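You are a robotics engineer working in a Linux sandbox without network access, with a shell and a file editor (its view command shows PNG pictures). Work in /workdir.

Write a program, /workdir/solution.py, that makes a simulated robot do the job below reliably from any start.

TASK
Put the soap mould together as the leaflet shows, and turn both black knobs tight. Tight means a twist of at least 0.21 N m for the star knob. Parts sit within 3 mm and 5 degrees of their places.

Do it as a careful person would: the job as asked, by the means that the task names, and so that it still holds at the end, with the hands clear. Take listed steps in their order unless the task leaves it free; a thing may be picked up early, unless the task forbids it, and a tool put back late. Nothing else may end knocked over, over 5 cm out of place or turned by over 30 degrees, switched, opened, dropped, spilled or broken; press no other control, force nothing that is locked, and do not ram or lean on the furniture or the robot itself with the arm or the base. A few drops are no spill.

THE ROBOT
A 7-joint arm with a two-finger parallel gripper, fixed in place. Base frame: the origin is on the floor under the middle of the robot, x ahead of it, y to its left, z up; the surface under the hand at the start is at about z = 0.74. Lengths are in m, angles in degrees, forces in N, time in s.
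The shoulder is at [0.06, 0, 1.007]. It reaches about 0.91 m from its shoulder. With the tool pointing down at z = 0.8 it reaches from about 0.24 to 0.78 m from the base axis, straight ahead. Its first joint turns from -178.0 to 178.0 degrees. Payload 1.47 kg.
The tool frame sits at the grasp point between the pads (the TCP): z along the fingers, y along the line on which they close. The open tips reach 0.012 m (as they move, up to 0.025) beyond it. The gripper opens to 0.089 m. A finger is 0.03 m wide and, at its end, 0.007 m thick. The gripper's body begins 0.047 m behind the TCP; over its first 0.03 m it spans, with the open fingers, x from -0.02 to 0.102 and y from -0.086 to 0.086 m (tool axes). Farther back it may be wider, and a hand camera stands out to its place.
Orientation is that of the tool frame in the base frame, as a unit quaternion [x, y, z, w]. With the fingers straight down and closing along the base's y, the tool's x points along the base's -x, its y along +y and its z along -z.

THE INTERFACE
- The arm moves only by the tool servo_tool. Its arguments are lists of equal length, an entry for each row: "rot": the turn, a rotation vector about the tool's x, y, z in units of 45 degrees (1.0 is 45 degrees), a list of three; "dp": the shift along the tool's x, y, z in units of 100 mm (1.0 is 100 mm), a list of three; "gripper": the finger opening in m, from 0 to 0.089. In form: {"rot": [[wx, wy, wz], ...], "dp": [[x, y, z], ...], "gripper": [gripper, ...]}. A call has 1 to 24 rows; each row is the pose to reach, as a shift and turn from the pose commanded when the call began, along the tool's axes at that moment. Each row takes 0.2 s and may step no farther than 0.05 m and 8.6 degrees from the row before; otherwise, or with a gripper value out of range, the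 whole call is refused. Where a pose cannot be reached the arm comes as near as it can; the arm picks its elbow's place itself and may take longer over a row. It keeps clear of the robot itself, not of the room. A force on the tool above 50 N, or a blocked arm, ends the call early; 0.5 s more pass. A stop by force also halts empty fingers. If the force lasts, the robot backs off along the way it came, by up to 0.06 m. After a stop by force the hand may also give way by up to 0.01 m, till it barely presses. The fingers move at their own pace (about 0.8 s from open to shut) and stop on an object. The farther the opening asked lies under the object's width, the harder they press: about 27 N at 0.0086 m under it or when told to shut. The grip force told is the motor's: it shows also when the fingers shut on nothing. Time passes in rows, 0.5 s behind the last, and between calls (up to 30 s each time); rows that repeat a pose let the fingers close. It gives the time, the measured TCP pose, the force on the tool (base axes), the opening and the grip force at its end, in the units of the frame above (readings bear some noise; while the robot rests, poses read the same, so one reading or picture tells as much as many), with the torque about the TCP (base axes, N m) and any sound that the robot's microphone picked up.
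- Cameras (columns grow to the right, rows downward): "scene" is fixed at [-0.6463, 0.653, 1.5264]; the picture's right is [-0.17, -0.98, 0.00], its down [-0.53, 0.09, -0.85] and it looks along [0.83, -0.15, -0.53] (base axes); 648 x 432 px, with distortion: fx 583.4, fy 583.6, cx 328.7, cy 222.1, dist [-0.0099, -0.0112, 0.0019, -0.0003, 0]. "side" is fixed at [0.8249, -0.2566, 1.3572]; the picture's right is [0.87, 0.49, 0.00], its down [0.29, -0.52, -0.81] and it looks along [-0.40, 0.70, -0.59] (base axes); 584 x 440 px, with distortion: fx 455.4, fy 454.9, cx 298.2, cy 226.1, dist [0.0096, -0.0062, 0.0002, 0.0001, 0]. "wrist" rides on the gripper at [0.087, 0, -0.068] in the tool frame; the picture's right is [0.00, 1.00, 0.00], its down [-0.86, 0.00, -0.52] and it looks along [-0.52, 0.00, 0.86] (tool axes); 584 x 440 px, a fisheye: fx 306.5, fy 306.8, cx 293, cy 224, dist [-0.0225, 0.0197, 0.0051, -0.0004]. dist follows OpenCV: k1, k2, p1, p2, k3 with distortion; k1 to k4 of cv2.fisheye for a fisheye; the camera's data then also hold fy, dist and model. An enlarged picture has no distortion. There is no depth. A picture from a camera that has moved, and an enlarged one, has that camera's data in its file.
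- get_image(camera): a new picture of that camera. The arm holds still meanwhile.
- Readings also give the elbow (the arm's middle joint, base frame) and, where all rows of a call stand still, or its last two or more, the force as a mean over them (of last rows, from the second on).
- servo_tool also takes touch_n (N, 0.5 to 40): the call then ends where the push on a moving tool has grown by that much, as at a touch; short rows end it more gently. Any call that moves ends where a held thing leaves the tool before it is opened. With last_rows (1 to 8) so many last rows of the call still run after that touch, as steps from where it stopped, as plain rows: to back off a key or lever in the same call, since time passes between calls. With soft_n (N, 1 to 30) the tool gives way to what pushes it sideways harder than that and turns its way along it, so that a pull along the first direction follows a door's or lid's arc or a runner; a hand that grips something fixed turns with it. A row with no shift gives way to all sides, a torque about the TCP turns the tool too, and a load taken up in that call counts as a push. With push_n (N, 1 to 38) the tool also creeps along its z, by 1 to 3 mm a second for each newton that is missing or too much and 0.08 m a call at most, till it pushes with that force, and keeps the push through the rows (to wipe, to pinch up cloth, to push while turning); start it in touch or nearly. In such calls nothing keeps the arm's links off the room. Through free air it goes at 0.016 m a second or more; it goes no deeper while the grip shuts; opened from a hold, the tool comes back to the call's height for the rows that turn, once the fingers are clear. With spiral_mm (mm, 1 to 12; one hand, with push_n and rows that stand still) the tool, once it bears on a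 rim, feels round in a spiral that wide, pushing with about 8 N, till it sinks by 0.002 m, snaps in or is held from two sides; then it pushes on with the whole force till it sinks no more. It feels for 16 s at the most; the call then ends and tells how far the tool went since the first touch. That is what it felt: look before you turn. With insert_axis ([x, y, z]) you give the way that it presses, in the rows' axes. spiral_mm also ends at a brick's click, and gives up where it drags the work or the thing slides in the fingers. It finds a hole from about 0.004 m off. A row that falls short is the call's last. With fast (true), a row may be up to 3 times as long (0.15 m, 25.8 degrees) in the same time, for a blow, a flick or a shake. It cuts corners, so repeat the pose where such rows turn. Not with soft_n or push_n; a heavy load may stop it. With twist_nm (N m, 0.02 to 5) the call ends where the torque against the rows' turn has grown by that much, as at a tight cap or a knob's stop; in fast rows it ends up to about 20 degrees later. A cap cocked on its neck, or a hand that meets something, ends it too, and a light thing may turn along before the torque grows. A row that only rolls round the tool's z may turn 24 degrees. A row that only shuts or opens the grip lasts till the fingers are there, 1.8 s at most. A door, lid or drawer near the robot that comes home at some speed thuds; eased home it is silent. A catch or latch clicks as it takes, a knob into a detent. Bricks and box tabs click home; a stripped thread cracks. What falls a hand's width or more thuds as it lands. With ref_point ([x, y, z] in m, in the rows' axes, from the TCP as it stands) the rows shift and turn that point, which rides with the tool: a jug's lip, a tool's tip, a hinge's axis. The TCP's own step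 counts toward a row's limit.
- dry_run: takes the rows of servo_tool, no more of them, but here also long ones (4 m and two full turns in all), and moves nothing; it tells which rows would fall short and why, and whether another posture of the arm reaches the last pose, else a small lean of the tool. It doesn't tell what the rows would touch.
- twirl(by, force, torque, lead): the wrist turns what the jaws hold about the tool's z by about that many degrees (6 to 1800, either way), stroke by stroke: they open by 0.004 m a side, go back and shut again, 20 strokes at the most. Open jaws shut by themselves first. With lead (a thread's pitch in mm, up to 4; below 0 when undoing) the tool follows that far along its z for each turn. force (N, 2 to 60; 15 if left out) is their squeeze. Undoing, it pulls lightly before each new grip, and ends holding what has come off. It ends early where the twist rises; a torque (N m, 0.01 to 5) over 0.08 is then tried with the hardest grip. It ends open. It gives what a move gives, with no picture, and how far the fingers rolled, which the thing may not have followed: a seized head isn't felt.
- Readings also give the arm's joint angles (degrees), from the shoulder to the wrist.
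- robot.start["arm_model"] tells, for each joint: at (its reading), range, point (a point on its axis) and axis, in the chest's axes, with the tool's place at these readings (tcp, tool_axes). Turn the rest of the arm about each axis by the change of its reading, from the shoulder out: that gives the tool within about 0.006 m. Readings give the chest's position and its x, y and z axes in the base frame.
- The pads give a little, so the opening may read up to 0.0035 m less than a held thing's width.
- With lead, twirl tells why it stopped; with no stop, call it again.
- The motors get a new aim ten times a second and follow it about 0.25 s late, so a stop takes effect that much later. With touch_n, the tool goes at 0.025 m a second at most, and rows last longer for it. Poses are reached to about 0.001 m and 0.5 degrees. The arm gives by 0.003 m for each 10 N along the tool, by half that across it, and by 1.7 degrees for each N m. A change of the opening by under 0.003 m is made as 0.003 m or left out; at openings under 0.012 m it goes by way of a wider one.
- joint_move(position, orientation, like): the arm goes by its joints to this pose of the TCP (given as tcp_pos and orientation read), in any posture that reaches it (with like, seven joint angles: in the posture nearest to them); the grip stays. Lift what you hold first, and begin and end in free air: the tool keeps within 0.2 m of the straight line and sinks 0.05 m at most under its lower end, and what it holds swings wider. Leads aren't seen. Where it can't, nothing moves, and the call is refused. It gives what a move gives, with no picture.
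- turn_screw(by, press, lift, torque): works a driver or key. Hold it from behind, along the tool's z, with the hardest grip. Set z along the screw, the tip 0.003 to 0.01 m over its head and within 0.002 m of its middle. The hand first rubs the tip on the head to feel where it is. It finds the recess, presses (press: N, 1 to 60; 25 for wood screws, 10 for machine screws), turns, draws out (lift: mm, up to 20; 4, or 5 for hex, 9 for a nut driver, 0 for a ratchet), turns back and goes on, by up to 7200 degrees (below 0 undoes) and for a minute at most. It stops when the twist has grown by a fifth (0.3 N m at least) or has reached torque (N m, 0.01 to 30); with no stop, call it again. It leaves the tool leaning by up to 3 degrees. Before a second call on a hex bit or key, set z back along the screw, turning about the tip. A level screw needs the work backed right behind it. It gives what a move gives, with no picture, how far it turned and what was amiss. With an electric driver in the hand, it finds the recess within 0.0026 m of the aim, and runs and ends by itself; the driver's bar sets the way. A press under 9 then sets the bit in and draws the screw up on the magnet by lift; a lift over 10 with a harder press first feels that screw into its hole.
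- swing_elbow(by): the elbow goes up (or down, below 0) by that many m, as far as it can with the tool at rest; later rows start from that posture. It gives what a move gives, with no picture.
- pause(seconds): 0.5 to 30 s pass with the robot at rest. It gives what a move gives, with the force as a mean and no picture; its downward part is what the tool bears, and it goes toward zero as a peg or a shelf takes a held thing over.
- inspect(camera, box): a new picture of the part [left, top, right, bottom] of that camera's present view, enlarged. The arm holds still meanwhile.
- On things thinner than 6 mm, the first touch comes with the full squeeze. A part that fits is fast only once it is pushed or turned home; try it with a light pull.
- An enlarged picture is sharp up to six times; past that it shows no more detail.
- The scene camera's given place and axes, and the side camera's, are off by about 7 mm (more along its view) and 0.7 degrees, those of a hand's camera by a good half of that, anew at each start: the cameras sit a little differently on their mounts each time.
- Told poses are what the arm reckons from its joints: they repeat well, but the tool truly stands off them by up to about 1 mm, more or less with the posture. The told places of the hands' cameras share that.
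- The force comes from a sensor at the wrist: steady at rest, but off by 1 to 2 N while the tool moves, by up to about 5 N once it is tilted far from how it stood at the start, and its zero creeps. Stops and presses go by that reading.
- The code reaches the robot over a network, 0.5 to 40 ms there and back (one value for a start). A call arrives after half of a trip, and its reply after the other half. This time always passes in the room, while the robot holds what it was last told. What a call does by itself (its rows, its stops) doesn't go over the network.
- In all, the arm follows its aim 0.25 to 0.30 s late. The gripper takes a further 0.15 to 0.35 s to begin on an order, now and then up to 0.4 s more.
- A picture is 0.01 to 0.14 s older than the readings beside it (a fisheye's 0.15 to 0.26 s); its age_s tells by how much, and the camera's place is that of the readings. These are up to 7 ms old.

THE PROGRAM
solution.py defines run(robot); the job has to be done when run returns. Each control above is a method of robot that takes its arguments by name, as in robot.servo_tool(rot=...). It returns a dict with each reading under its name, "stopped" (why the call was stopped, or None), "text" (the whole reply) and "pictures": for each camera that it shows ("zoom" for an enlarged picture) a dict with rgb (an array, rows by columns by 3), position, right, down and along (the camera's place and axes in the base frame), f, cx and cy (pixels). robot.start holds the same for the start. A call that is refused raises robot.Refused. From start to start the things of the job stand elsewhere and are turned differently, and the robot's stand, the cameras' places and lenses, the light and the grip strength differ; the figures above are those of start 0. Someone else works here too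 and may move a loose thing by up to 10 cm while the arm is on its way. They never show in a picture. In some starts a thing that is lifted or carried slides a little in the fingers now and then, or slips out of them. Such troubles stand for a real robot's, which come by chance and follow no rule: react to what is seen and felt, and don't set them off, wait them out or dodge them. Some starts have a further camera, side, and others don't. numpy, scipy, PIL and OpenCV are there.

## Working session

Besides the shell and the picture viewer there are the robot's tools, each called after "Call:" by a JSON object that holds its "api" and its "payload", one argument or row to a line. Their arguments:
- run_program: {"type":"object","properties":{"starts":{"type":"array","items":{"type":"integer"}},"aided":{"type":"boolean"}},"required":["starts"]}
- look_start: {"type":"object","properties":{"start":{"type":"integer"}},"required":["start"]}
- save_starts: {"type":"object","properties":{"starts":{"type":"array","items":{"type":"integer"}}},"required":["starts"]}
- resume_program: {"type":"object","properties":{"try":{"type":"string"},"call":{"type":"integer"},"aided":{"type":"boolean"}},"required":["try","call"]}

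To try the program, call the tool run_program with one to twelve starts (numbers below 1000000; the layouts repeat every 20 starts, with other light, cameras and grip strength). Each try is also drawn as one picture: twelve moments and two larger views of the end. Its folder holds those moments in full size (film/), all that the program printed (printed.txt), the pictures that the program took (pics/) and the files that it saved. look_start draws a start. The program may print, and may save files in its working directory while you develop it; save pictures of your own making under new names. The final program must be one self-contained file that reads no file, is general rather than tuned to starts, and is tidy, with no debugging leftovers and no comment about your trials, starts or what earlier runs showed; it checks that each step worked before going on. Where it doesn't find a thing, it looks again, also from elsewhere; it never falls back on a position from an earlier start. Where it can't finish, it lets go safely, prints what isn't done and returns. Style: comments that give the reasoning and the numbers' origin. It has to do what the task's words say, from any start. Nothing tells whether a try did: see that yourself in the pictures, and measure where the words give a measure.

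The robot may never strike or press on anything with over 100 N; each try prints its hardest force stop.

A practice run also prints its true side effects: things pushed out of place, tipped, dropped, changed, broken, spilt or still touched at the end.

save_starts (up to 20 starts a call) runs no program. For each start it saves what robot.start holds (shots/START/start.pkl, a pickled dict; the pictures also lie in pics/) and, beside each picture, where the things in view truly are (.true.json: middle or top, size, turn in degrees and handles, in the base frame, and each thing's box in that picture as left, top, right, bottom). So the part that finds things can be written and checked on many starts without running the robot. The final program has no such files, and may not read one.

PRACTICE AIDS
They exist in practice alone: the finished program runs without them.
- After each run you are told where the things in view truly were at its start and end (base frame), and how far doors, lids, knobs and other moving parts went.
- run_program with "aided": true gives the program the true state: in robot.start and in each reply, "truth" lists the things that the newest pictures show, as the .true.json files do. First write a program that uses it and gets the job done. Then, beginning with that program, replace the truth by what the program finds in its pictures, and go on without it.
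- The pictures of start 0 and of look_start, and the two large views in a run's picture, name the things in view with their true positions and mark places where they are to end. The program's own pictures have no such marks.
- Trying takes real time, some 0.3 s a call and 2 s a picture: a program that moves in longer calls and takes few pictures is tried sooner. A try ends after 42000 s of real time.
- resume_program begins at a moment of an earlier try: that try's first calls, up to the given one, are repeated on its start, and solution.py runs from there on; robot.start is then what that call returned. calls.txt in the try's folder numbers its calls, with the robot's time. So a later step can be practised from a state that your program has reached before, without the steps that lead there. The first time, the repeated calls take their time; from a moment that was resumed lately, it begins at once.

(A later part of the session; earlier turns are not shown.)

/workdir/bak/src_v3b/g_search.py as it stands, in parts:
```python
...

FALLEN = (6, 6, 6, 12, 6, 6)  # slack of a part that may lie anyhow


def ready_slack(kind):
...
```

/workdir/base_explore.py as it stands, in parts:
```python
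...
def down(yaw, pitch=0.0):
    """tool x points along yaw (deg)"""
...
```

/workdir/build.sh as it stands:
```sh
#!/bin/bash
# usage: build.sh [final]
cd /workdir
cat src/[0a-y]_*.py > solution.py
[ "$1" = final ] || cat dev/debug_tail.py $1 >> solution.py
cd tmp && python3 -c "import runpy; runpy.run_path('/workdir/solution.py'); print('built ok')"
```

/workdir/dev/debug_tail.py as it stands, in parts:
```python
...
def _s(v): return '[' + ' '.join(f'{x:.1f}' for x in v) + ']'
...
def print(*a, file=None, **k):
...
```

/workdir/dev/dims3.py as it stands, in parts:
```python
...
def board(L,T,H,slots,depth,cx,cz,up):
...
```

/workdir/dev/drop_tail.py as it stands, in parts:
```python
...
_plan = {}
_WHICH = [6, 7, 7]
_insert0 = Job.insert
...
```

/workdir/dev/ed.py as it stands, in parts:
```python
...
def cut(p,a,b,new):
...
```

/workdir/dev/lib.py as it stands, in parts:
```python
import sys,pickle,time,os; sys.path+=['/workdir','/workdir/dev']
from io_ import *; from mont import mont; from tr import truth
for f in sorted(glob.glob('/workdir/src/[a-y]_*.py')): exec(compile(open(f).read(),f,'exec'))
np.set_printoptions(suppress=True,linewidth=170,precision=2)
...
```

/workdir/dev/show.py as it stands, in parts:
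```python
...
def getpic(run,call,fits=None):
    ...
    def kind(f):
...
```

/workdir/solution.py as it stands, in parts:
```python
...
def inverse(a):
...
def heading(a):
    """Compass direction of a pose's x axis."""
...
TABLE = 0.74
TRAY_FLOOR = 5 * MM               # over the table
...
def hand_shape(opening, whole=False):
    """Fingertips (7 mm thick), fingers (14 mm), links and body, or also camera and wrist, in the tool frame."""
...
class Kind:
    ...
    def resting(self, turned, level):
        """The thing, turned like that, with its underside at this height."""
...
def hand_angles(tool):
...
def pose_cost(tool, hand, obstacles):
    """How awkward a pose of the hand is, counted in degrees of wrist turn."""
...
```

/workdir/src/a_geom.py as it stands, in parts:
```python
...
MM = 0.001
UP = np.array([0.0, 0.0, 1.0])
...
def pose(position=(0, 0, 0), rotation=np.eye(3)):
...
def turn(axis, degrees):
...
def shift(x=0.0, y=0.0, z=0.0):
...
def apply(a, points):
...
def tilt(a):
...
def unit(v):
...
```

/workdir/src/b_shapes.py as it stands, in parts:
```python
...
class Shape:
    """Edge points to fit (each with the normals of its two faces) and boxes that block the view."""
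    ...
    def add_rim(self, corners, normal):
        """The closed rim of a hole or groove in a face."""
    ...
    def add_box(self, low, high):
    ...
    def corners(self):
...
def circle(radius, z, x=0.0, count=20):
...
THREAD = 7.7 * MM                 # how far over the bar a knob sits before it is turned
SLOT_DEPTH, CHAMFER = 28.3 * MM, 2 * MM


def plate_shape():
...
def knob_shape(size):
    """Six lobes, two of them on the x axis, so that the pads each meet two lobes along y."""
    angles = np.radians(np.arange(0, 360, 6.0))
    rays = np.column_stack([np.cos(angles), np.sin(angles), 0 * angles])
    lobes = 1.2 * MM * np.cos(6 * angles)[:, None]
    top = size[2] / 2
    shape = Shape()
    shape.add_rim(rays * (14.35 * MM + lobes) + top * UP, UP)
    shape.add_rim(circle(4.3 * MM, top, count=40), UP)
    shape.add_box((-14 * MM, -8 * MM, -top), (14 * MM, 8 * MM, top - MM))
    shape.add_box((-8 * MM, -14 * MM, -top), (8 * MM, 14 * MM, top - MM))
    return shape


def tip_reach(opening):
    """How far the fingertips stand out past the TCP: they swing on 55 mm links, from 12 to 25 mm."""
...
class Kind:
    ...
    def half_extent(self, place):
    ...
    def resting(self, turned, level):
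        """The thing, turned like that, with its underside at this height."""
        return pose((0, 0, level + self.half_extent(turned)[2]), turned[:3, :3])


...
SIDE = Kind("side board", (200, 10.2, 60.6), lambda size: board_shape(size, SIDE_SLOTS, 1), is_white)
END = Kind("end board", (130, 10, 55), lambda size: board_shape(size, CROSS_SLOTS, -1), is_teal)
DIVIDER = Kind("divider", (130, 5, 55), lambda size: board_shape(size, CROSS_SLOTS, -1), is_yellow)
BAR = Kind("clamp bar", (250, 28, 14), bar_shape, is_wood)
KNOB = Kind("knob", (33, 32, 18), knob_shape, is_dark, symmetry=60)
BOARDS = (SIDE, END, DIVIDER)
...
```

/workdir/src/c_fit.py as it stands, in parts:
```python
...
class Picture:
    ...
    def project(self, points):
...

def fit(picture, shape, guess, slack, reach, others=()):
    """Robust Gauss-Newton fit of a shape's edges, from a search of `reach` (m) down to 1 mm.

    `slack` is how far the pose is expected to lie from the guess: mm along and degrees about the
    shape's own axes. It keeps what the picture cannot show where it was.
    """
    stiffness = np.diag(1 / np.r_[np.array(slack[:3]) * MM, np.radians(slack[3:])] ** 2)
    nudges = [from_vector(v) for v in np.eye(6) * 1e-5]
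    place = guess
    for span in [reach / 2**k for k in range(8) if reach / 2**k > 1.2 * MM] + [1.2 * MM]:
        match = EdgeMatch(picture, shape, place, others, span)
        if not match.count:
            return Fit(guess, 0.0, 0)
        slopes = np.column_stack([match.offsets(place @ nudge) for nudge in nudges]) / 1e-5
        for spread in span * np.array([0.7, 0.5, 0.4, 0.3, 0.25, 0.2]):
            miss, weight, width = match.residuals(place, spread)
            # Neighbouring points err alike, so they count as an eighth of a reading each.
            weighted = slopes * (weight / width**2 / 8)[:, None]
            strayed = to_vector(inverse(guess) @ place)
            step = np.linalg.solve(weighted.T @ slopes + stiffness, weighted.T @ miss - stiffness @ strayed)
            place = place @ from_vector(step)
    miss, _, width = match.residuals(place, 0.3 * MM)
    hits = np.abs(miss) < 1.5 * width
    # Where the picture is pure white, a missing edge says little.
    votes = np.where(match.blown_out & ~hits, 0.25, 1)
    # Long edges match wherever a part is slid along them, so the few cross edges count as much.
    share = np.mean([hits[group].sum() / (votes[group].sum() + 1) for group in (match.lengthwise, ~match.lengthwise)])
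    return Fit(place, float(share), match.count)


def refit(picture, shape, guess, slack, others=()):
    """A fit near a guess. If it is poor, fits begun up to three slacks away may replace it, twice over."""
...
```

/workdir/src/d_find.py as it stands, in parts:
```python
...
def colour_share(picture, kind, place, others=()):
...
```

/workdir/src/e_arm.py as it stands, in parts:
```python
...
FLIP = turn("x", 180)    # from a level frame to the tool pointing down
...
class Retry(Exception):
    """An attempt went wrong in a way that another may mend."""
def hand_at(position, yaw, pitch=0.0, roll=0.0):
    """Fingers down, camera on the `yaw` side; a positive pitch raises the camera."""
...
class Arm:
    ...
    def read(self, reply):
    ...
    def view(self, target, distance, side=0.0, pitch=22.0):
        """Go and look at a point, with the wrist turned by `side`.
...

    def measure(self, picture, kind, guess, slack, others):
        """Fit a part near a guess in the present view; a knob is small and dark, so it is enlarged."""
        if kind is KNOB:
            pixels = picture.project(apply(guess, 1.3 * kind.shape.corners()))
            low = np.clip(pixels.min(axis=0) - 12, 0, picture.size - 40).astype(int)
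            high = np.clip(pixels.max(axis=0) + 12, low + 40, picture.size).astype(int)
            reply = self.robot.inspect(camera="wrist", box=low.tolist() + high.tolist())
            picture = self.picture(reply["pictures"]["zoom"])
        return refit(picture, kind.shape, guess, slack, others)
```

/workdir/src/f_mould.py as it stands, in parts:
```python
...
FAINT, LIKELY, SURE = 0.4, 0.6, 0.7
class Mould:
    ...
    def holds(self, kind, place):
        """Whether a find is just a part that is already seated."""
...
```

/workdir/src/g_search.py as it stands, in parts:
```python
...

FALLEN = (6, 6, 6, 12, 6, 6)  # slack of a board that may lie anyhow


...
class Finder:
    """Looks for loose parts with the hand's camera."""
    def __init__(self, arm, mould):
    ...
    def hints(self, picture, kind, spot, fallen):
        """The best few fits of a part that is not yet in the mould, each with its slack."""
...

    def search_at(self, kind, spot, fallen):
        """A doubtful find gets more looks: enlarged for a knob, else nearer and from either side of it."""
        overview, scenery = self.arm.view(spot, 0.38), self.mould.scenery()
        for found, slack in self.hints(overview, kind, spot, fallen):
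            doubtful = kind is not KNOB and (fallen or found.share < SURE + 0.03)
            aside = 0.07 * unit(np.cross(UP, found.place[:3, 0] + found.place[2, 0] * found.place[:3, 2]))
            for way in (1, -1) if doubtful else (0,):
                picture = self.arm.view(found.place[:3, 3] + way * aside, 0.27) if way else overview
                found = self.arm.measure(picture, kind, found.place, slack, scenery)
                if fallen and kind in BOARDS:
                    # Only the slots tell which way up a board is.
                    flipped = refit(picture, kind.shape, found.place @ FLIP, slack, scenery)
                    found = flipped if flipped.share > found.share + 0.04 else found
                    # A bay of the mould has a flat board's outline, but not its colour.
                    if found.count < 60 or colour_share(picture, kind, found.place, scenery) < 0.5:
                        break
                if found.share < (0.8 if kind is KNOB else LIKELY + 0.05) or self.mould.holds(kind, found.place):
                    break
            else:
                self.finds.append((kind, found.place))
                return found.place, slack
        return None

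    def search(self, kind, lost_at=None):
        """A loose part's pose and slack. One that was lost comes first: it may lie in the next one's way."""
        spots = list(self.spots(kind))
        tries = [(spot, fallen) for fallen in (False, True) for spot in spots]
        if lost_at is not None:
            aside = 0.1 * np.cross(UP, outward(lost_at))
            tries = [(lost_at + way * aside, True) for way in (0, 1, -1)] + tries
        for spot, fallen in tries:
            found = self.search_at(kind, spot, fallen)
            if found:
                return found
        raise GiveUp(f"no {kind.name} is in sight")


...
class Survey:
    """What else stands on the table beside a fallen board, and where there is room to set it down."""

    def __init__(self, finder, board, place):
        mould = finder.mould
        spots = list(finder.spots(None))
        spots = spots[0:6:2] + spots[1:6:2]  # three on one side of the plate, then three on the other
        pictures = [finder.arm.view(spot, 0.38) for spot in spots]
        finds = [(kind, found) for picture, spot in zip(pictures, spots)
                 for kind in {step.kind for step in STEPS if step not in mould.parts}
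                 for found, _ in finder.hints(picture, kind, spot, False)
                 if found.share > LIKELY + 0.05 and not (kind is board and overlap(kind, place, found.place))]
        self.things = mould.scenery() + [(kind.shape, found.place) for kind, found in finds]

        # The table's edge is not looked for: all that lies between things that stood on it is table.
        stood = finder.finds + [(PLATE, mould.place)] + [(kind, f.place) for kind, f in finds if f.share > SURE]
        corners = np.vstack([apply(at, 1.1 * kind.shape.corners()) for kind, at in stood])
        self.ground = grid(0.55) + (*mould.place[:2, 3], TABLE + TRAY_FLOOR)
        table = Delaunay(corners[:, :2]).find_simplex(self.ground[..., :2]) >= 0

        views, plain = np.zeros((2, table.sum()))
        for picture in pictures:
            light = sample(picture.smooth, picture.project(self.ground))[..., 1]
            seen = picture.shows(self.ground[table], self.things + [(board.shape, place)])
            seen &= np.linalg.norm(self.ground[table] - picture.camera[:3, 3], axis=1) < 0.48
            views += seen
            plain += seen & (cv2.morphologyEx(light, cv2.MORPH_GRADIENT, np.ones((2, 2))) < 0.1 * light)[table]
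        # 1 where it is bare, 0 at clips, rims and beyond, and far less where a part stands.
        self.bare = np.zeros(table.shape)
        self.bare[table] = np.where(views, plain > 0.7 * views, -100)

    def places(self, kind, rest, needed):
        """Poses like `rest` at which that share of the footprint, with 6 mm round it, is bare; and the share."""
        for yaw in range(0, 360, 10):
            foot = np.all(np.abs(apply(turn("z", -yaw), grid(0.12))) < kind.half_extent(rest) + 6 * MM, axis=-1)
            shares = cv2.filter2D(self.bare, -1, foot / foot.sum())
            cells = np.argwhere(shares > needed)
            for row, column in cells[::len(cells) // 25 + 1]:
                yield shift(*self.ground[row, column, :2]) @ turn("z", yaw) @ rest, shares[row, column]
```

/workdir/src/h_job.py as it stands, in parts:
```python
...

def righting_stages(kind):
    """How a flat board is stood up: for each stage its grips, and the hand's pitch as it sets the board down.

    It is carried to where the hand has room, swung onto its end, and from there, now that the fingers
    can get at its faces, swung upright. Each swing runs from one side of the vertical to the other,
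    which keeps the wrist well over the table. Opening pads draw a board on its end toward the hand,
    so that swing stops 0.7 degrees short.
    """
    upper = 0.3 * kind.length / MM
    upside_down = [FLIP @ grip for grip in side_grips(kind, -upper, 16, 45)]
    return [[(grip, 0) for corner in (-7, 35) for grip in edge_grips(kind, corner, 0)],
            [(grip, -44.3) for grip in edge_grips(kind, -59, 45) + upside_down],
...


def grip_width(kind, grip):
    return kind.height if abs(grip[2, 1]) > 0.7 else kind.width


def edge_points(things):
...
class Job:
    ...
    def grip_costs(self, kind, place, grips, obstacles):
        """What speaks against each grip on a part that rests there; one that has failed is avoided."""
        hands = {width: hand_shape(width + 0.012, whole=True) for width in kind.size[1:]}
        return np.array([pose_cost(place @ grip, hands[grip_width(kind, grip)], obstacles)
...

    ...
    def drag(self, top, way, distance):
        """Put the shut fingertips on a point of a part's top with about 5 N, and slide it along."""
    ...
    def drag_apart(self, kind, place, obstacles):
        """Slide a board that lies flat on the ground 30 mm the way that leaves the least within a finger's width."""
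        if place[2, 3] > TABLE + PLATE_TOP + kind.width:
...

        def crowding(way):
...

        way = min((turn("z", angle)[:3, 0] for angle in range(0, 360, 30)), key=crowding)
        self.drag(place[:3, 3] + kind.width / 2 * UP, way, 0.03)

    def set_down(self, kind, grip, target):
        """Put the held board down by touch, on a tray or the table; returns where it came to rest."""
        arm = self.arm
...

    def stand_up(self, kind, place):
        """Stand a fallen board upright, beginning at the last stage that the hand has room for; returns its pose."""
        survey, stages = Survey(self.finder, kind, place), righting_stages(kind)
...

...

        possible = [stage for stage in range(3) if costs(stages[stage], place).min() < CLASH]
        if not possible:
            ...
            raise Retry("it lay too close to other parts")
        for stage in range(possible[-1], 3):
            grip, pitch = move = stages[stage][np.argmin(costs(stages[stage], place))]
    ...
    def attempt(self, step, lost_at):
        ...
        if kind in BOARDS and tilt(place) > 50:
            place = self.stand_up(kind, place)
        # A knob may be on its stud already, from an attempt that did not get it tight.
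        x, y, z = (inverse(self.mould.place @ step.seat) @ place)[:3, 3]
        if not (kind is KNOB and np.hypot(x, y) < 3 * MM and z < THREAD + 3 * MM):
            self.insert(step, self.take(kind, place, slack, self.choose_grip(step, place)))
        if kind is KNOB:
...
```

View /workdir/tmp/m.png

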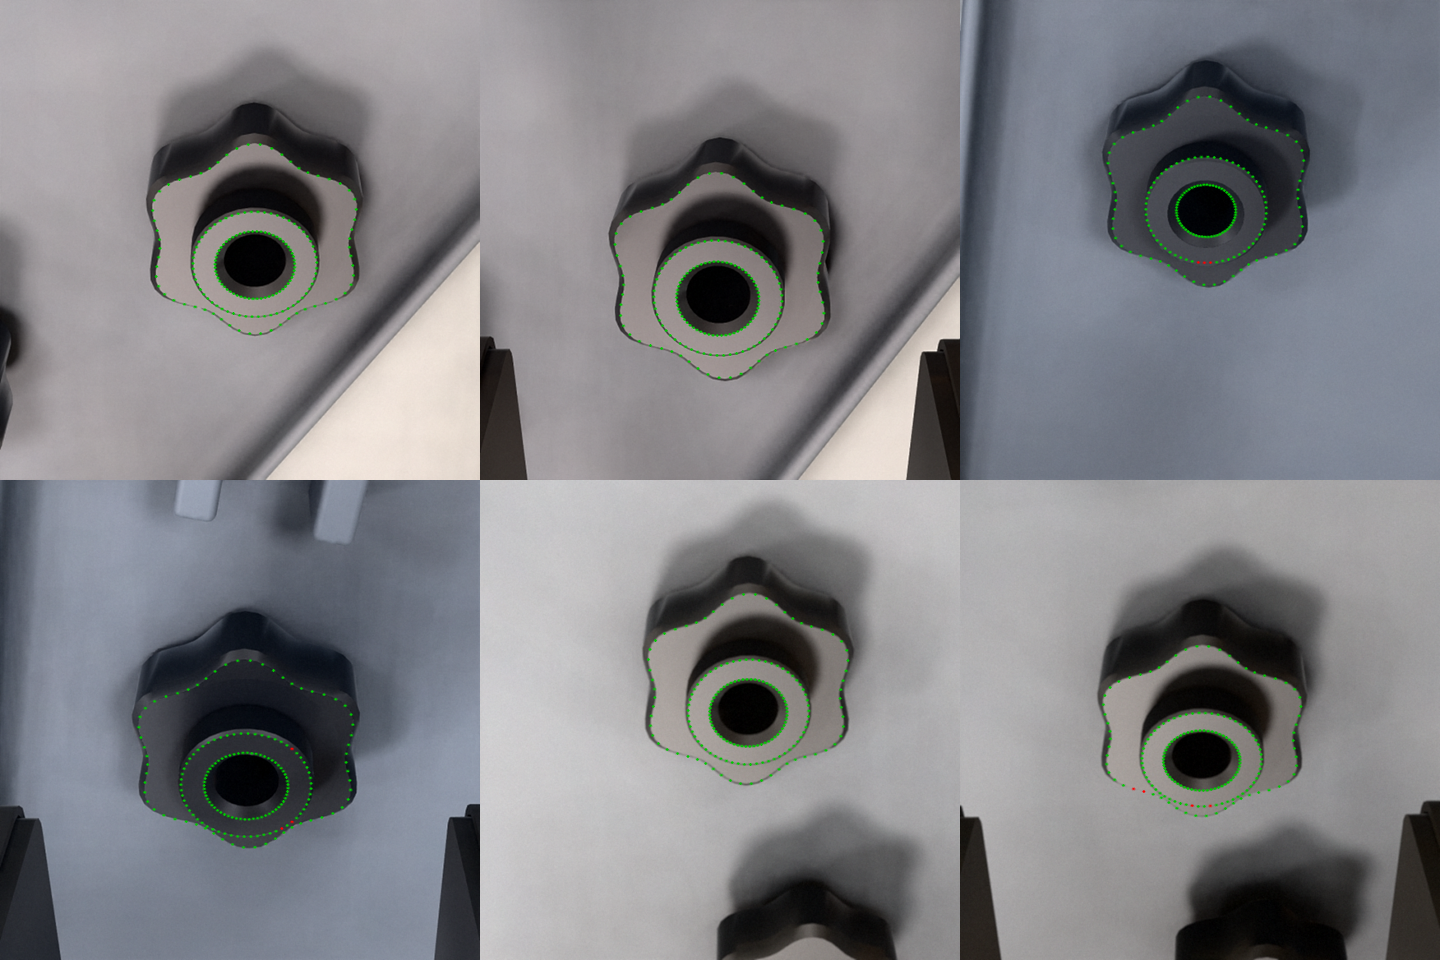

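```bash
cd /workdir && cat dev/ed.py && cat > tmp/edit6.py <<'EOF'
import sys; sys.path.append('/workdir/dev')
def sub(f, a, b):
    p='/workdir/src/'+f; s=open(p).read(); assert s.count(a)==1,(f,a,s.count(a)); open(p,'w').write(s.replace(a,b))

sub('b_shapes.py','''SLOT_DEPTH, CHAMFER = 28.3 * MM, 2 * MM
''','''SLOT_DEPTH, CHAMFER = 28.3 * MM, 2 * MM
BOSS_WIDTH, BOSS_HEIGHT = 18 * MM, 6 * MM
''')
sub('b_shapes.py','''    """Six lobes, two of them on the x axis, so that the pads each meet two lobes along y."""''',
 '''    """A head on a round boss. Two of its six lobes lie on the x axis, so that the pads each meet two along y."""''')
sub('b_shapes.py','''    top = size[2] / 2
    shape = Shape()
    shape.add_rim(rays * (14.35''','''    top, neck = size[2] / 2, BOSS_HEIGHT - size[2] / 2
    shape = Shape()
    shape.add_rim(rays * (14.35''')
sub('b_shapes.py','''    shape.add_box((-14 * MM, -8 * MM, -top), (14 * MM, 8 * MM, top - MM))
    shape.add_box((-8 * MM, -14 * MM, -top), (8 * MM, 14 * MM, top - MM))
''','''    shape.add_rim(rays * (14.8 * MM + lobes) + neck * UP, -UP)
    shape.add_rim(circle(8.7 * MM, -top, count=40), -UP)
    shape.add_rim(circle(4.3 * MM, 1.3 * MM - top), -UP)
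    shape.add_box((-14 * MM, -8 * MM, neck), (14 * MM, 8 * MM, top - MM))
    shape.add_box((-8 * MM, -14 * MM, neck), (8 * MM, 14 * MM, top - MM))
    shape.add_box((-8 * MM, -8 * MM, 1.3 * MM - top), (8 * MM, 8 * MM, neck))
''')

sub('e_arm.py','''    def measure(self, picture, kind, guess, slack, others):
        """Fit a part near a guess in the present view; a knob is small and dark, so it is enlarged."""
        if kind is KNOB:
            pixels = picture.project(apply(guess, 1.3 * kind.shape.corners()))
            low = np.clip(pixels.min(axis=0) - 12, 0, picture.size - 40).astype(int)
            high = np.clip(pixels.max(axis=0) + 12, low + 40, picture.size).astype(int)
            reply = self.robot.inspect(camera="wrist", box=low.tolist() + high.tolist())
            picture = self.picture(reply["pictures"]["zoom"])
        return refit(picture, kind.shape, guess, slack, others)
''','''    def enlarge(self, picture, place):
        """A knob is small and dark, so it gets an enlarged picture of its place in the present view."""
        pixels = picture.project(apply(place, 1.3 * KNOB.shape.corners()))
        low = np.clip(pixels.min(axis=0) - 12, 0, picture.size - 40).astype(int)
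        high = np.clip(pixels.max(axis=0) + 12, low + 40, picture.size).astype(int)
        return self.picture(self.robot.inspect(camera="wrist", box=low.tolist() + high.tolist())["pictures"]["zoom"])

    def measure(self, picture, kind, guess, slack, others):
        """Fit a part near a guess in the present view."""
        return refit(self.enlarge(picture, guess) if kind is KNOB else picture, kind.shape, guess, slack, others)
''')

s=open('/workdir/src/g_search.py').read()
a=s.index('    def search_at('); b=s.index('    def search(self')
s=s[:a]+'''    def confirm(self, overview, kind, found, slack, fallen):
        """A board's or the bar's pose, or None. A doubtful find gets two more looks, nearer and from either side."""
        scenery = self.mould.scenery()
        aside = 0.07 * unit(np.cross(UP, found.place[:3, 0] + found.place[2, 0] * found.place[:3, 2]))
        for way in (1, -1) if fallen or found.share < SURE + 0.03 else (0,):
            picture = self.arm.view(found.place[:3, 3] + way * aside, 0.27) if way else overview
            found = refit(picture, kind.shape, found.place, slack, scenery)
            if fallen and kind in BOARDS:
                # Only the slots tell which way up a board is.
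                flipped = refit(picture, kind.shape, found.place @ FLIP, slack, scenery)
                found = flipped if flipped.share > found.share + 0.04 else found
                # A bay of the mould has a flat board's outline, but not its colour.
                if found.count < 60 or colour_share(picture, kind, found.place, scenery) < 0.5:
                    return None
            if found.share < LIKELY + 0.05:
                return None
        return found.place

    def confirm_knob(self, overview, hint, slack):
        """A knob's pose, or None. It may stand on its boss, lie on its head, or be tipped onto two lobes.

        One view shows much the same star for each of these, so they compete over three. Each gains
        a point for every edge point that it matches beyond what clutter would give: up to 40 a view.
        """
        scenery, middle = self.mould.scenery(), hint[:3, 3]
        aside = 0.12 * unit(np.cross(UP, middle - self.mould.place[:3, 3]))
        rivals = [(0, hint, slack), (0, shift(z=BOSS_HEIGHT) @ hint @ FLIP, slack)]
        rivals += [(0, pose(middle) @ turn("ZX", (yaw, KNOB_TIPPED)), FALLEN) for yaw in range(0, 360, 15)]
        for way, needed in ((0, 8), (1, 15), (-1, 45)):
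            picture = self.arm.view(middle + way * aside, 0.27) if way else overview
            picture = self.arm.enlarge(picture, rivals[0][1])
            fits = [fit(picture, KNOB.shape, place, free, 5 * MM, scenery) for _, place, free in rivals]
            rivals = [(points + found.count * (found.share - LIKELY), found.place, free)
                      for (points, _, free), found in zip(rivals, fits)]
            rivals = sorted((rival for rival in rivals if rival[0] > needed), key=lambda rival: -rival[0])
            if not rivals:
                return None
        return rivals[0][1]

    def search_at(self, kind, spot, fallen):
        overview = self.arm.view(spot, 0.38)
        for found, slack in self.hints(overview, kind, spot, fallen):
            place = (self.confirm_knob(overview, found.place, slack) if kind is KNOB
                     else self.confirm(overview, kind, found, slack, fallen))
            if place is not None and not self.mould.holds(kind, place):
                self.finds.append((kind, place))
                return place, slack
        return None

'''+s[b:]
open('/workdir/src/g_search.py','w').write(s)
sub('g_search.py','''FALLEN = (6, 6, 6, 12, 6, 6)  # slack of a board that may lie anyhow
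''','''FALLEN = (6, 6, 6, 12, 6, 6)  # slack of a part that may lie anyhow
KNOB_TIPPED = 44              # degrees: a knob's head overhangs its boss by about the boss's height
''')
sub('g_search.py','''beside a fallen board, and''','''beside a fallen part, and''')
sub('g_search.py','''def __init__(self, finder, board, place):''','''def __init__(self, finder, part, place):''')
sub('g_search.py','''not (kind is board and''','''not (kind is part and''')
sub('g_search.py','''[(board.shape, place)]''','''[(part.shape, place)]''')
sub('g_search.py','''        """Poses like `rest` at which that share of the footprint, with 6 mm round it, is bare; and the share."""
''','''        """Poses like `rest` at which that share of the footprint and its margin is bare; and the share."""
        # The fingers reach far beyond a knob.
        margin = 0.03 if kind is KNOB else 6 * MM
''')
sub('g_search.py','''< kind.half_extent(rest) + 6 * MM, axis''','''< kind.half_extent(rest) + margin, axis''')

sub('h_job.py','''def righting_stages(kind):
    """How a flat board is stood up: for each stage its grips, and the hand's pitch as it sets the board down.

    It is carried to where the hand has room, swung onto its end, and from there, now that the fingers
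    can get at its faces, swung upright. Each swing runs from one side of the vertical to the other,
    which keeps the wrist well over the table. Opening pads draw a board on its end toward the hand,
    so that swing stops 0.7 degrees short.
    """
''','''def boss_grips(corner, pitch):
    """Grips on the boss of a knob that lies on its head, the fingertips' back corner 1 mm over that head."""
    point = (corner * MM, 0, KNOB.height / 2 - BOSS_HEIGHT + MM)
    tool = hand_at(point, 0, pitch) @ shift(0.015, 0, -tip_reach(BOSS_WIDTH))
    return [FLIP @ turn("z", spin) @ tool for spin in range(30, 360, 60)]


def righting_stages(kind):
    """How a fallen part is stood up: for each stage its grips, and the hand's pitch as it sets the part down.

    A board is carried to where the hand has room, swung onto its end, and from there, now that the fingers
    can get at its faces, swung upright. Each swing runs from one side of the vertical to the other,
    which keeps the wrist well over the table. Opening pads draw a board on its end toward the hand,
    so that swing stops 0.7 degrees short. A knob is carried likewise and swung as far as the camera
    clears the table, by 82 degrees: from 73 on it falls onto its side. The last stage only keeps room.
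    """
    if kind is KNOB:
        return [[(grip, 0) for grip in boss_grips(-15, 0)]] + 2 * [[(grip, -27) for grip in boss_grips(0.5, 55)]]
''')
sub('h_job.py','''def grip_width(kind, grip):
''','''def grip_width(kind, grip):
    if kind is KNOB and grip[2, 2] > 0:
        return BOSS_WIDTH
''')
sub('h_job.py','''for width in kind.size[1:]}''','''for width in (kind.width, kind.height, BOSS_WIDTH)}''')
sub('h_job.py','''"""Slide a board that lies flat''','''"""Slide a part that lies flat''')
sub('h_job.py','''        self.drag(place[:3, 3] + kind.width / 2 * UP, way, 0.03)
''','''        self.drag(place[:3, 3] + kind.size.min() / 2 * UP, way, 0.03)

    def roll_up(self, place):
        """Roll a tipped knob toward its boss by its highest lobes, which sink by some 6 mm as they go over."""
        axis = place[:3, 2]
        top = place[:3, 3] + 15 * MM * unit(UP - axis[2] * axis) + 8 * MM * axis
        self.drag(top, -unit(axis * (1, 1, 0)) - 0.5 * axis[2] * UP, 0.017)
''')
sub('h_job.py','''"""Put the held board down''','''"""Put the held part down''')
sub('h_job.py','''"""Stand a fallen board upright, beginning at the last stage that the hand has room for; returns its pose."""''',
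 '''"""Stand a fallen part up, beginning at the last stage that the hand has room for; returns its pose."""''')
sub('h_job.py','''for stage in range(3) if costs''','''for stage in range(len(stages) - 1) if costs''')
sub('h_job.py','''range(possible[-1], 3):''','''range(possible[-1], len(stages) - 1):''')
sub('h_job.py','''            place = self.stand_up(kind, place)
''','''            place = self.stand_up(kind, place)
        if kind is KNOB and tilt(place) > 25:
            self.roll_up(self.stand_up(kind, place) if tilt(place) > 120 else place)
            raise Retry("it had to be rolled over")
''')
EOF
python3 tmp/edit6.py && cat > dev/knobtest.py <<'EOF'
# offline: rival scores per stored zoom picture
from show import *
cases=[(20,194,(617.2,124.7,753.2),56),(20,197,(616,126,757),57),(27,207,(448.5,194.8,767.4),-3.6),(27,210,(450,199,755),-3.6),(28,196,(435.5,-343.6,766),21),(28,199,(435.5,-347,757),21),
(22,251,(460.8,409.4,766.4),51),(22,256,(460.6,420,749.9),50),(22,273,(460.6,417.2,753),2),(22,276,(460.6,417.2,753),2),(23,246,(452.7,-157.3,751.7),1),(23,252,(454.7,-156.2,750.6),17),(23,256,(454.7,-156.2,750.6),17),(23,281,(451,-160,767),24),(23,287,(453.6,-154.5,748),8),
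(22,206,(502.6,166.7,752.4),42.7),(23,210,(399.1,-346.5,752.4),-.5),(27,197,(428.2,131.6,752.6),45),
(22,194,(521,302.5,765.8),42),(22,195,(487,213,818.7),43),(22,196,(522.6,374.4,749.2),43),(22,197,(485.1,344.5,763.8),63),(22,253,(486.9,335.8,748.7),37),(22,264,(599,206.4,751.5),34),(22,265,(370.1,129.6,753.7),49)]
for s,c,x,yaw in cases:
    pic=getpic(f'runs/026_start{s}',c)[0]; hint=pose(np.array(x)*MM)@turn('z',yaw); slack=(6,6,6,4,4,10); middle=hint[:3,3]
    rivals=[(0,hint,slack),(0,shift(z=BOSS_HEIGHT)@hint@FLIP,slack)]+[(0,pose(middle)@turn('ZX',(y,KNOB_TIPPED)),FALLEN) for y in range(0,360,15)]
    t=time.time(); F=[fit(pic,KNOB.shape,p,fr,5*MM) for _,p,fr in rivals]; m=[f.count*(f.share-LIKELY) for f in F]
    o=np.argsort(m[2:])[::-1][:3]+2
    print(s,c,f'up {m[0]:.0f} head {m[1]:.0f}',(F[1].place[:3,3]*1000).round(0),'tipped',*[f'{m[k]:.0f}{(F[k].place[:3,3]*1000).round(0)}t{tilt(F[k].place):.0f}d{np.degrees(np.arctan2(F[k].place[1,2],F[k].place[0,2])):.0f}' for k in o],f'{time.time()-t:.1f}s')
EOF
python3 dev/knobtest.py
```

```text
def sub(p,*pairs):
    s=open(p).read()
    for a,b in zip(pairs[::2],pairs[1::2]):
        assert s.count(a)==1,(p,a,s.count(a))
        s=s.replace(a,b)
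    open(p,'w').write(s)
def cut(p,a,b,new):
    s=open(p).read(); i=s.index(a); j=s.index(b,i) if b else len(s)
    open(p,'w').write(s[:i]+new+s[j:])
20 194 up 27 head 46 [617. 124. 755.] tipped 4[617. 124. 753.]t44d-136 -3[618. 124. 754.]t54d102 -4[618. 125. 753.]t50d150 0.2s
20 197 up 4 head 2 [620. 124. 760.] tipped 2[617. 126. 760.]t34d-27 -2[615. 124. 756.]t52d162 -4[616. 124. 757.]t45d149 0.2s
27 207 up 25 head 25 [449. 195. 770.] tipped -1[450. 196. 766.]t52d-121 -2[448. 196. 768.]t45d-92 -2[448. 195. 768.]t47d91 0.2s
27 210 up 6 head 46 [450. 198. 754.] tipped -1[451. 199. 756.]t46d-120 -1[449. 199. 752.]t46d30 -3[450. 198. 754.]t48d118 0.2s
28 196 up 22 head 30 [ 435. -344.  768.] tipped -2[ 434. -344.  768.]t51d17 -6[ 436. -345.  766.]t45d146 -6[ 436. -345.  765.]t50d101 0.2s
28 199 up 5 head 46 [ 434. -348.  755.] tipped 3[ 435. -349.  757.]t51d-12 -2[ 435. -350.  756.]t48d0 -3[ 435. -346.  758.]t48d-89 0.2s
22 251 up -17 head -35 [461. 409. 774.] tipped -0[461. 409. 766.]t44d90 -21[465. 410. 766.]t46d-34 -26[464. 409. 768.]t40d-16 0.1s
22 256 up -9 head -38 [459. 421. 756.] tipped -18[464. 421. 751.]t42d-35 -23[464. 421. 750.]t36d-16 -23[463. 420. 751.]t47d-42 0.2s
22 273 up 31 head -18 [460. 418. 758.] tipped -16[458. 418. 754.]t52d-93 -17[459. 420. 755.]t43d-149 -17[459. 419. 754.]t48d46 0.2s
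22 276 up 10 head -9 [461. 417. 758.] tipped -14[459. 420. 756.]t41d-167 -15[462. 419. 753.]t46d-62 -16[461. 418. 754.]t45d130 0.2s
23 246 up -10 head -31 [ 452. -158.  760.] tipped -17[ 453. -160.  754.]t39d-137 -18[ 454. -161.  753.]t37d-123 -23[ 454. -162.  752.]t56d166 0.2s
23 252 up 11 head -32 [ 453. -158.  758.] tipped 1[ 457. -157.  752.]t29d-179 -26[ 452. -158.  751.]t43d-36 -28[ 454. -157.  751.]t48d-166 0.2s
23 256 up -24 head -30 [ 456. -157.  754.] tipped 1[ 455. -158.  750.]t41d-119 -1[ 452. -158.  752.]t42d-108 -2[ 454. -159.  754.]t39d-137 0.2s
23 281 up -18 head -15 [ 452. -161.  774.] tipped 16[ 453. -163.  766.]t43d89 8[ 454. -162.  767.]t37d104 2[ 450. -162.  768.]t44d65 0.2s
23 287 up 8 head -25 [ 454. -157.  754.] tipped -2[ 456. -153.  749.]t28d-117 -13[ 454. -153.  748.]t31d-93 -22[ 454. -154.  749.]t33d-76 0.2s
22 206 up 36 head -15 [502. 167. 758.] tipped -20[503. 166. 752.]t49d167 -21[503. 166. 752.]t52d156 -22[503. 166. 753.]t41d-16 0.2s
23 210 up 34 head -19 [ 399. -348.  756.] tipped -0[ 399. -347.  752.]t44d-90 -21[ 399. -348.  753.]t47d173 -22[ 399. -347.  752.]t43d-179 0.1s
27 197 up 38 head -20 [429. 131. 758.] tipped -23[428. 131. 753.]t48d-133 -25[429. 131. 754.]t50d-167 -25[429. 131. 752.]t49d120 0.2s
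22 194 up -9 head -23 [522. 302. 773.] tipped 2[519. 303. 765.]t50d2 -4[522. 301. 767.]t48d86 -4[521. 305. 763.]t50d-102 0.2s
22 195 up 1 head -9 [487. 213. 825.] tipped -0[487. 213. 819.]t44d-105 -0[487. 213. 819.]t44d-90 -0[487. 213. 819.]t44d-75 0.1s
22 196 up -6 head -8 [521. 374. 755.] tipped 4[523. 374. 750.]t52d-70 3[524. 376. 749.]t38d-47 -2[523. 372. 750.]t47d151 0.2s
22 197 up -2 head -10 [485. 345. 768.] tipped 8[487. 345. 764.]t43d-135 4[485. 344. 764.]t54d-72 -1[485. 344. 764.]t47d-32 0.2s
22 253 up -3 head -10 [487. 334. 754.] tipped -1[484. 336. 748.]t45d102 -3[485. 335. 749.]t40d135 -3[485. 335. 749.]t39d119 0.2s
22 264 up -5 head -18 [599. 206. 757.] tipped 5[600. 208. 752.]t39d146 -0[601. 206. 752.]t43d136 -1[599. 207. 751.]t42d106 0.2s
22 265 up -3 head -6 [371. 129. 759.] tipped 13[372. 130. 753.]t45d61 6[369. 129. 754.]t46d76 6[371. 131. 754.]t50d46 0.2s
```

```bash
cd /workdir && python3 - <<'EOF'
import sys; sys.path.append('dev')
from ed import *
cut('dev/knobtest.py','    rivals=[',None,'''    face=apply(hint,(0,0,.009))
    rivals=[(0,hint,slack),(0,shift(z=BOSS_HEIGHT)@hint@FLIP,slack)]+[(0,pose(face)@turn('ZX',(y,KNOB_TIPPED))@shift(z=-.009),FALLEN) for y in range(0,360,15)]
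    for mode in (0,1):
        t=time.time(); F=[refit(pic,KNOB.shape,p,fr) if mode else fit(pic,KNOB.shape,p,fr,5*MM) for _,p,fr in rivals]; m=[f.count*(f.share-LIKELY) for f in F]
        o=np.argsort(m[2:])[::-1][:3]+2
        print(s,c,f'up {m[0]:.0f} head {m[1]:.0f}','tipped',*[f'{m[k]:.0f}{(F[k].place[:3,3]*1000).round(0)}t{tilt(F[k].place):.0f}d{np.degrees(np.arctan2(F[k].place[1,2],F[k].place[0,2])):.0f}c{colour_share(pic,KNOB,F[k].place):.1f}' for k in o],f'{time.time()-t:.1f}s')
''')
EOF
python3 dev/knobtest.py
```

```text
20 194 up 27 head 46 tipped 30[617. 123. 759.]t22d98c1.0 8[621. 122. 756.]t33d140c1.0 5[616. 120. 756.]t31d79c1.0 0.2s
20 194 up 28 head 46 tipped 33[618. 126. 762.]t15d155c1.0 32[618. 126. 763.]t17d158c1.0 32[618. 126. 761.]t15d160c1.0 5.4s
20 197 up 4 head 2 tipped -2[620. 122. 759.]t36d135c0.4 -3[618. 120. 764.]t37d40c0.5 -3[614. 125. 761.]t41d-14c0.2 0.2s
20 197 up 6 head 46 tipped 27[613. 117. 773.]t60d-121c0.6 25[609. 120. 773.]t61d-120c0.4 23[617. 125. 790.]t60d-123c0.1 7.4s
27 207 up 25 head 25 tipped 21[449. 199. 768.]t28d-94c1.0 18[453. 196. 771.]t31d-157c1.0 17[452. 197. 768.]t28d-143c1.0 0.1s
27 207 up 25 head 46 tipped 30[447. 196. 770.]t13d-43c1.0 29[448. 192. 777.]t6d80c1.0 28[448. 197. 765.]t13d-63c1.0 6.4s
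27 210 up 6 head 46 tipped 2[446. 198. 760.]t42d19c0.9 1[452. 196. 760.]t34d86c0.9 -2[449. 193. 757.]t43d73c0.9 0.2s
27 210 up 6 head 46 tipped 18[455. 200. 761.]t18d142c1.0 15[454. 199. 761.]t17d119c1.0 11[449. 201. 759.]t19d8c0.9 7.1s
28 196 up 22 head 30 tipped 15[ 432. -348.  767.]t33d52c1.0 15[ 433. -347.  770.]t36d61c1.0 8[ 439. -349.  770.]t39d116c1.0 0.2s
28 196 up 22 head 31 tipped 31[ 434. -341.  776.]t15d-3c1.0 26[ 433. -343.  770.]t17d1c1.0 26[ 433. -343.  772.]t17d6c1.0 6.4s
28 199 up 5 head 46 tipped -1[ 435. -345.  761.]t39d-70c0.4 -2[ 435. -343.  758.]t38d-84c0.4 -4[ 432. -349.  761.]t37d-5c0.6 0.2s
28 199 up 12 head 46 tipped 14[ 438. -352.  760.]t13d110c0.9 14[ 446. -361.  746.]t48d122c0.8 12[ 435. -351.  758.]t11d59c0.9 7.5s
22 251 up -17 head -35 tipped 23[455. 412. 766.]t40d-28c1.0 15[455. 410. 768.]t40d-24c1.0 7[464. 415. 767.]t47d-123c1.0 0.2s
22 251 up 9 head -17 tipped 29[464. 421. 757.]t47d-128c1.0 26[464. 415. 766.]t50d-127c1.0 24[455. 411. 768.]t40d-26c1.0 7.9s
22 256 up -9 head -38 tipped 32[455. 422. 752.]t41d-35c1.0 24[465. 421. 752.]t40d-155c1.0 19[454. 420. 754.]t38d-27c1.0 0.2s
22 256 up 4 head -23 tipped 34[455. 421. 753.]t41d-35c1.0 33[455. 422. 753.]t41d-35c1.0 32[455. 422. 753.]t41d-34c1.0 7.2s
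22 273 up 31 head -18 tipped 30[455. 420. 754.]t42d-31c1.0 30[455. 419. 756.]t40d-20c1.0 21[460. 421. 755.]t25d-81c1.0 0.2s
22 273 up 32 head 4 tipped 35[462. 416. 758.]t4d84c1.0 35[463. 415. 759.]t5d112c1.0 34[462. 416. 758.]t5d82c1.0 6.5s
22 276 up 10 head -9 tipped 38[455. 421. 753.]t42d-34c1.0 26[465. 415. 752.]t37d150c1.0 20[455. 420. 754.]t39d-26c1.0 0.2s
22 276 up 6 head -12 tipped 38[455. 421. 753.]t42d-35c1.0 38[455. 421. 754.]t42d-37c1.0 38[455. 421. 753.]t42d-34c1.0 7.7s
23 246 up -10 head -31 tipped 29[ 456. -152.  753.]t37d-129c1.0 26[ 456. -152.  755.]t39d-127c1.0 14[ 452. -163.  755.]t45d90c1.0 0.2s
23 246 up 4 head -29 tipped 33[ 452. -163.  755.]t47d82c1.0 32[ 456. -152.  754.]t38d-128c1.0 32[ 452. -163.  754.]t47d83c1.0 6.4s
23 252 up 11 head -32 tipped 21[ 454. -163.  754.]t47d99c1.0 21[ 455. -155.  753.]t17d-146c0.9 14[ 453. -163.  755.]t46d92c1.0 0.2s
23 252 up 24 head -23 tipped 30[ 452. -163.  754.]t48d88c1.0 30[ 452. -163.  754.]t49d87c1.0 29[ 452. -163.  755.]t49d86c1.0 7.8s
23 256 up -24 head -30 tipped 36[ 454. -162.  752.]t46d84c1.0 30[ 453. -163.  753.]t47d85c1.0 10[ 452. -162.  753.]t44d77c1.0 0.2s
23 256 up -2 head -3 tipped 37[ 454. -162.  752.]t46d84c1.0 36[ 453. -163.  753.]t46d83c1.0 36[ 453. -163.  753.]t46d83c1.0 10.0s
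23 281 up -18 head -15 tipped 15[ 452. -163.  768.]t43d89c1.0 13[ 453. -163.  771.]t45d99c1.0 11[ 457. -152.  771.]t48d-130c0.9 0.2s
23 281 up -2 head -15 tipped 35[ 452. -163.  769.]t47d84c1.0 35[ 452. -163.  766.]t47d86c1.0 35[ 452. -163.  768.]t47d84c1.0 8.4s
23 287 up 8 head -25 tipped 25[ 455. -162.  751.]t38d98c1.0 23[ 454. -153.  750.]t24d-89c1.0 19[ 455. -153.  751.]t24d-118c0.9 0.2s
23 287 up 25 head -20 tipped 34[ 455. -153.  753.]t24d-104c1.0 34[ 454. -153.  753.]t24d-102c1.0 33[ 455. -153.  750.]t22d-106c0.8 6.8s
22 206 up 36 head -15 tipped 32[502. 160. 755.]t51d83c1.0 12[503. 170. 756.]t8d-115c1.0 7[505. 162. 755.]t41d115c1.0 0.2s
22 206 up 36 head -3 tipped 38[503. 167. 754.]t3d149c1.0 37[503. 167. 754.]t3d156c1.0 37[503. 167. 754.]t3d151c1.0 7.0s
23 210 up 34 head -19 tipped 29[ 399. -355.  756.]t62d92c1.0 13[ 401. -355.  755.]t59d102c1.0 -2[ 397. -353.  755.]t50d77c1.0 0.2s
23 210 up 34 head -19 tipped 38[ 399. -344.  756.]t2d-175c1.0 37[ 399. -346.  753.]t2d156c1.0 37[ 399. -344.  757.]t2d-180c1.0 7.0s
27 197 up 38 head -20 tipped 38[428. 132. 754.]t3d-50c1.0 38[432. 128. 755.]t37d133c1.0 25[431. 128. 757.]t38d126c1.0 0.2s
27 197 up 38 head -11 tipped 38[428. 132. 754.]t2d-103c1.0 38[427. 132. 755.]t3d-4c1.0 38[428. 132. 753.]t1d-171c1.0 6.9s
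22 194 up -9 head -23 tipped 9[516. 309. 767.]t45d-48c0.8 8[522. 309. 769.]t46d-87c0.6 4[523. 309. 768.]t44d-103c0.5 0.2s
22 194 up -9 head -1 tipped 15[517. 310. 767.]t45d-44c0.8 9[514. 307. 768.]t45d-43c0.7 9[523. 309. 768.]t42d-104c0.6 8.1s
22 195 up 1 head -9 tipped -2[486. 209. 821.]t40d63c1.0 -3[494. 212. 821.]t43d164c0.9 -3[487. 209. 821.]t36d73c1.0 0.2s
22 195 up 14 head -1 tipped 12[485. 219. 822.]t66d-92c1.0 11[486. 215. 821.]t13d-37c1.0 11[486. 217. 823.]t12d-63c1.0 6.8s
22 196 up -6 head -8 tipped 6[523. 368. 752.]t38d92c0.8 5[517. 378. 752.]t39d-31c0.4 4[527. 369. 751.]t44d133c0.6 0.2s
22 196 up 5 head -2 tipped 14[519. 377. 752.]t79d-49c0.8 11[528. 376. 752.]t42d-153c0.6 10[513. 387. 748.]t57d-70c0.0 6.5s
22 197 up -2 head -10 tipped 11[480. 341. 766.]t43d33c0.6 7[491. 345. 767.]t46d-166c0.6 6[484. 338. 767.]t41d77c0.7 0.2s
22 197 up -3 head 2 tipped 13[486. 343. 761.]t57d-70c0.5 13[480. 341. 766.]t45d36c0.6 11[481. 339. 766.]t46d46c0.6 7.9s
22 253 up -3 head -10 tipped 2[483. 341. 751.]t45d-49c0.4 -1[481. 335. 750.]t40d11c0.6 -5[494. 338. 751.]t48d-166c0.6 0.2s
22 253 up -2 head -11 tipped 2[483. 334. 749.]t37d38c0.5 2[480. 338. 751.]t46d-32c0.3 -0[483. 341. 751.]t45d-49c0.4 7.3s
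22 264 up -5 head -18 tipped -2[596. 202. 754.]t44d60c0.3 -3[607. 205. 754.]t50d176c0.5 -5[595. 203. 754.]t47d48c0.4 0.2s
22 264 up -1 head -9 tipped 6[597. 219. 748.]t48d-86c0.5 5[597. 220. 748.]t50d-89c0.4 2[606. 210. 756.]t51d167c0.6 6.7s
22 265 up -3 head -6 tipped 7[366. 127. 755.]t39d30c1.0 7[364. 133. 756.]t47d-31c1.0 6[375. 133. 756.]t43d-149c1.0 0.2s
22 265 up -1 head 1 tipped 20[364. 133. 770.]t44d163c0.9 17[366. 142. 763.]t41d-80c0.8 14[367. 136. 743.]t44d115c1.0 6.8s
```

```bash
cd /workdir && python3 - <<'EOF'
import sys; sys.path.append('dev')
from ed import *
cut('src/g_search.py','        scenery, middle = self.mould.scenery(), hint[:3, 3]','    def search_at(','''        scenery, face = self.mould.scenery(), shift(z=KNOB.height / 2)
        aside = 0.12 * unit(np.cross(UP, hint[:3, 3] - self.mould.place[:3, 3]))
        rivals = [(0, hint, slack), (0, shift(z=BOSS_HEIGHT) @ hint @ FLIP, slack)]
        rivals += [(0, hint @ face @ turn("ZX", (yaw, KNOB_TIPPED)) @ inverse(face), FALLEN)
                   for yaw in range(0, 360, 10)]
        for way, fitter, needed in ((0, fit, 10), (1, refit, 25), (-1, refit, 55)):
            picture = self.arm.view(hint[:3, 3] + way * aside, 0.27) if way else overview
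            picture = self.arm.enlarge(picture, rivals[0][1])
            fits = [fitter(picture, KNOB.shape, place, free, others=scenery) for _, place, free in rivals]
            rivals = [(points + found.count * (found.share - LIKELY), found.place, free)
                      for (points, _, free), found in zip(rivals, fits)]
            rivals = sorted((rival for rival in rivals if rival[0] > needed), key=lambda rival: -rival[0])[:6]
            if not rivals:
                return None
        best = rivals[0][1]
        return best if tilt(best) > 5 else pose(best[:3, 3]) @ turn("z", heading(best))

''')
sub('src/c_fit.py','def fit(picture, shape, guess, slack, reach, others=()):','def fit(picture, shape, guess, slack, reach=5 * MM, others=()):')
open('dev/debug_tail.py','a').write('''_ck0 = Finder.confirm_knob
def _ck(self, o, hint, slack):
    r = _ck0(self, o, hint, slack); print('NOTE confirm_knob', _s(hint[:3, 3] * 1000), None if r is None else (_s(r[:3, 3] * 1000), round(tilt(r)), round(np.degrees(np.arctan2(r[1, 2], r[0, 2]))))); return r
Finder.confirm_knob = _ck
''')
sub('dev/drop_tail.py','_WHICH = [6, 7, 7]','_WHICH = [7, 7, 7]')
EOF
./build.sh dev/drop_tail.py; cat > tmp/t6.py <<'EOF'
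import sys; sys.path.append('/workdir/dev')
from lib import *
st=righting_stages(KNOB)
place=shift(.5,.1,.754)@FLIP
for k,s in enumerate(st[:2]):
    for g,p in s[:6]:
        tool=place@g; rest=KNOB.resting(hand_at((0,0,0),0,p)@inverse(g),TABLE+TRAY_FLOOR); t2=shift(.5,.1)@rest@g
        tr=tip_reach(BOSS_WIDTH)
        print(k,hand_angles(tool),grip_width(KNOB,g),apply(tool,[(-.015,0,tr),(.015,0,tr)])[:,2]*1000,round(tilt(rest)),apply(t2,[(-.015,0,tr),(.015,0,tr),(.105,0,-.047)])[:,2]*1000,pose_cost(tool,hand_shape(.03,True),np.zeros((1,3))),pose_cost(t2,hand_shape(.03,True),np.zeros((1,3))))
EOF
python3 tmp/t6.py
```

```text
built ok
0 [30. -0. -0.] 0.018000000000000002 [758. 758.] 180 [758. 758. 830.] 17.195733934713246 12.804266065286754
0 [90. -0. -0.] 0.018000000000000002 [758. 758.] 180 [758. 758. 830.] 77.19573393471319 12.804266065286754
0 [150.  -0.   0.] 0.018000000000000002 [758. 758.] 180 [758. 758. 830.] 137.19573393471325 12.804266065286754
0 [-150.   -0.    0.] 0.018000000000000002 [758. 758.] 180 [758. 758. 830.] inf 12.804266065286754
0 [-90.   0.  -0.] 0.018000000000000002 [758. 758.] 180 [758. 758. 830.] 102.80426606528677 12.804266065286754
0 [-30.  -0.  -0.] 0.018000000000000002 [758. 758.] 180 [758. 758. 830.] 42.80426606528681 12.804266065286754
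1 [30. 55. -0.] 0.018000000000000002 [758.   782.57] 98 [768.39 754.77 778.06] 1727.8281103359282 inf
1 [90. 55. -0.] 0.018000000000000002 [758.   782.57] 98 [762.16 748.54 771.83] 1204.4894994607798 inf
1 [150.  55.   0.] 0.018000000000000002 [758.   782.57] 98 [768.39 754.77 778.06] inf inf
1 [-150.   55.    0.] 0.018000000000000002 [758.   782.57] 98 [768.39 754.77 778.06] inf inf
1 [-90.  55.   0.] 0.018000000000000002 [758.   782.57] 98 [762.16 748.54 771.83] 1225.4876355641672 inf
1 [-30.  55.  -0.] 0.018000000000000002 [758.   782.57] 98 [768.39 754.77 778.06] 1169.0567373639153 inf
```

```bash
cd /workdir && python3 - <<'EOF'
import sys; sys.path.append('dev')
from ed import *
sub('src/b_shapes.py','''        return pose((0, 0, level + self.half_extent(turned)[2]), turned[:3, :3])''','''        return pose((0, 0, level - (self.shape.rows[:, 0] @ turned[2, :3]).min()), turned[:3, :3])''')
sub('src/h_job.py','[(grip, -27) for grip in boss_grips(0.5, 55)]','[(grip, -26) for grip in boss_grips(0.5, 56)]')
EOF
python3 tmp/t6.py | tail -6; cat >> tmp/t6.py <<'EOF'
for k in (SIDE,END,DIVIDER,BAR,KNOB):
    print(k.name,[round(1000*(k.resting(t,0)[2,3]-k.half_extent(t)[2]),3) for t in (np.eye(4),turn('x',90),turn('y',90),turn('y',89.3),FLIP)])
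EOF
python3 tmp/t6.py | tail -5; ./build.sh dev/drop_tail.py
```

```text
1 [30. 56. -0.] 0.018000000000000002 [758.   782.87] 98 [760.18 747.03 772.28] 1759.7796207038873 inf
1 [90. 56. -0.] 0.018000000000000002 [758.   782.87] 98 [760.18 747.03 772.28] 1224.843483470137 inf
1 [150.  56.   0.] 0.018000000000000002 [758.   782.87] 98 [760.18 747.03 772.28] inf inf
1 [-150.   56.    0.] 0.018000000000000002 [758.   782.87] 98 [760.18 747.03 772.28] inf inf
1 [-90.  56.  -0.] 0.018000000000000002 [758.   782.87] 98 [760.18 747.03 772.28] 1245.7376175405227 inf
1 [-30.  56.  -0.] 0.018000000000000002 [758.   782.87] 98 [760.18 747.03 772.28] 1189.5316727989918 inf
side board [np.float64(0.0), np.float64(0.0), np.float64(0.0), np.float64(0.0), np.float64(0.0)]
end board [np.float64(0.0), np.float64(0.0), np.float64(0.0), np.float64(0.0), np.float64(0.0)]
divider [np.float64(0.0), np.float64(0.0), np.float64(0.0), np.float64(0.0), np.float64(0.0)]
clamp bar [np.float64(0.0), np.float64(0.0), np.float64(0.0), np.float64(0.0), np.float64(0.0)]
knob [np.float64(0.0), np.float64(-1.582), np.float64(-0.658), np.float64(-0.731), np.float64(0.0)]
built ok
```

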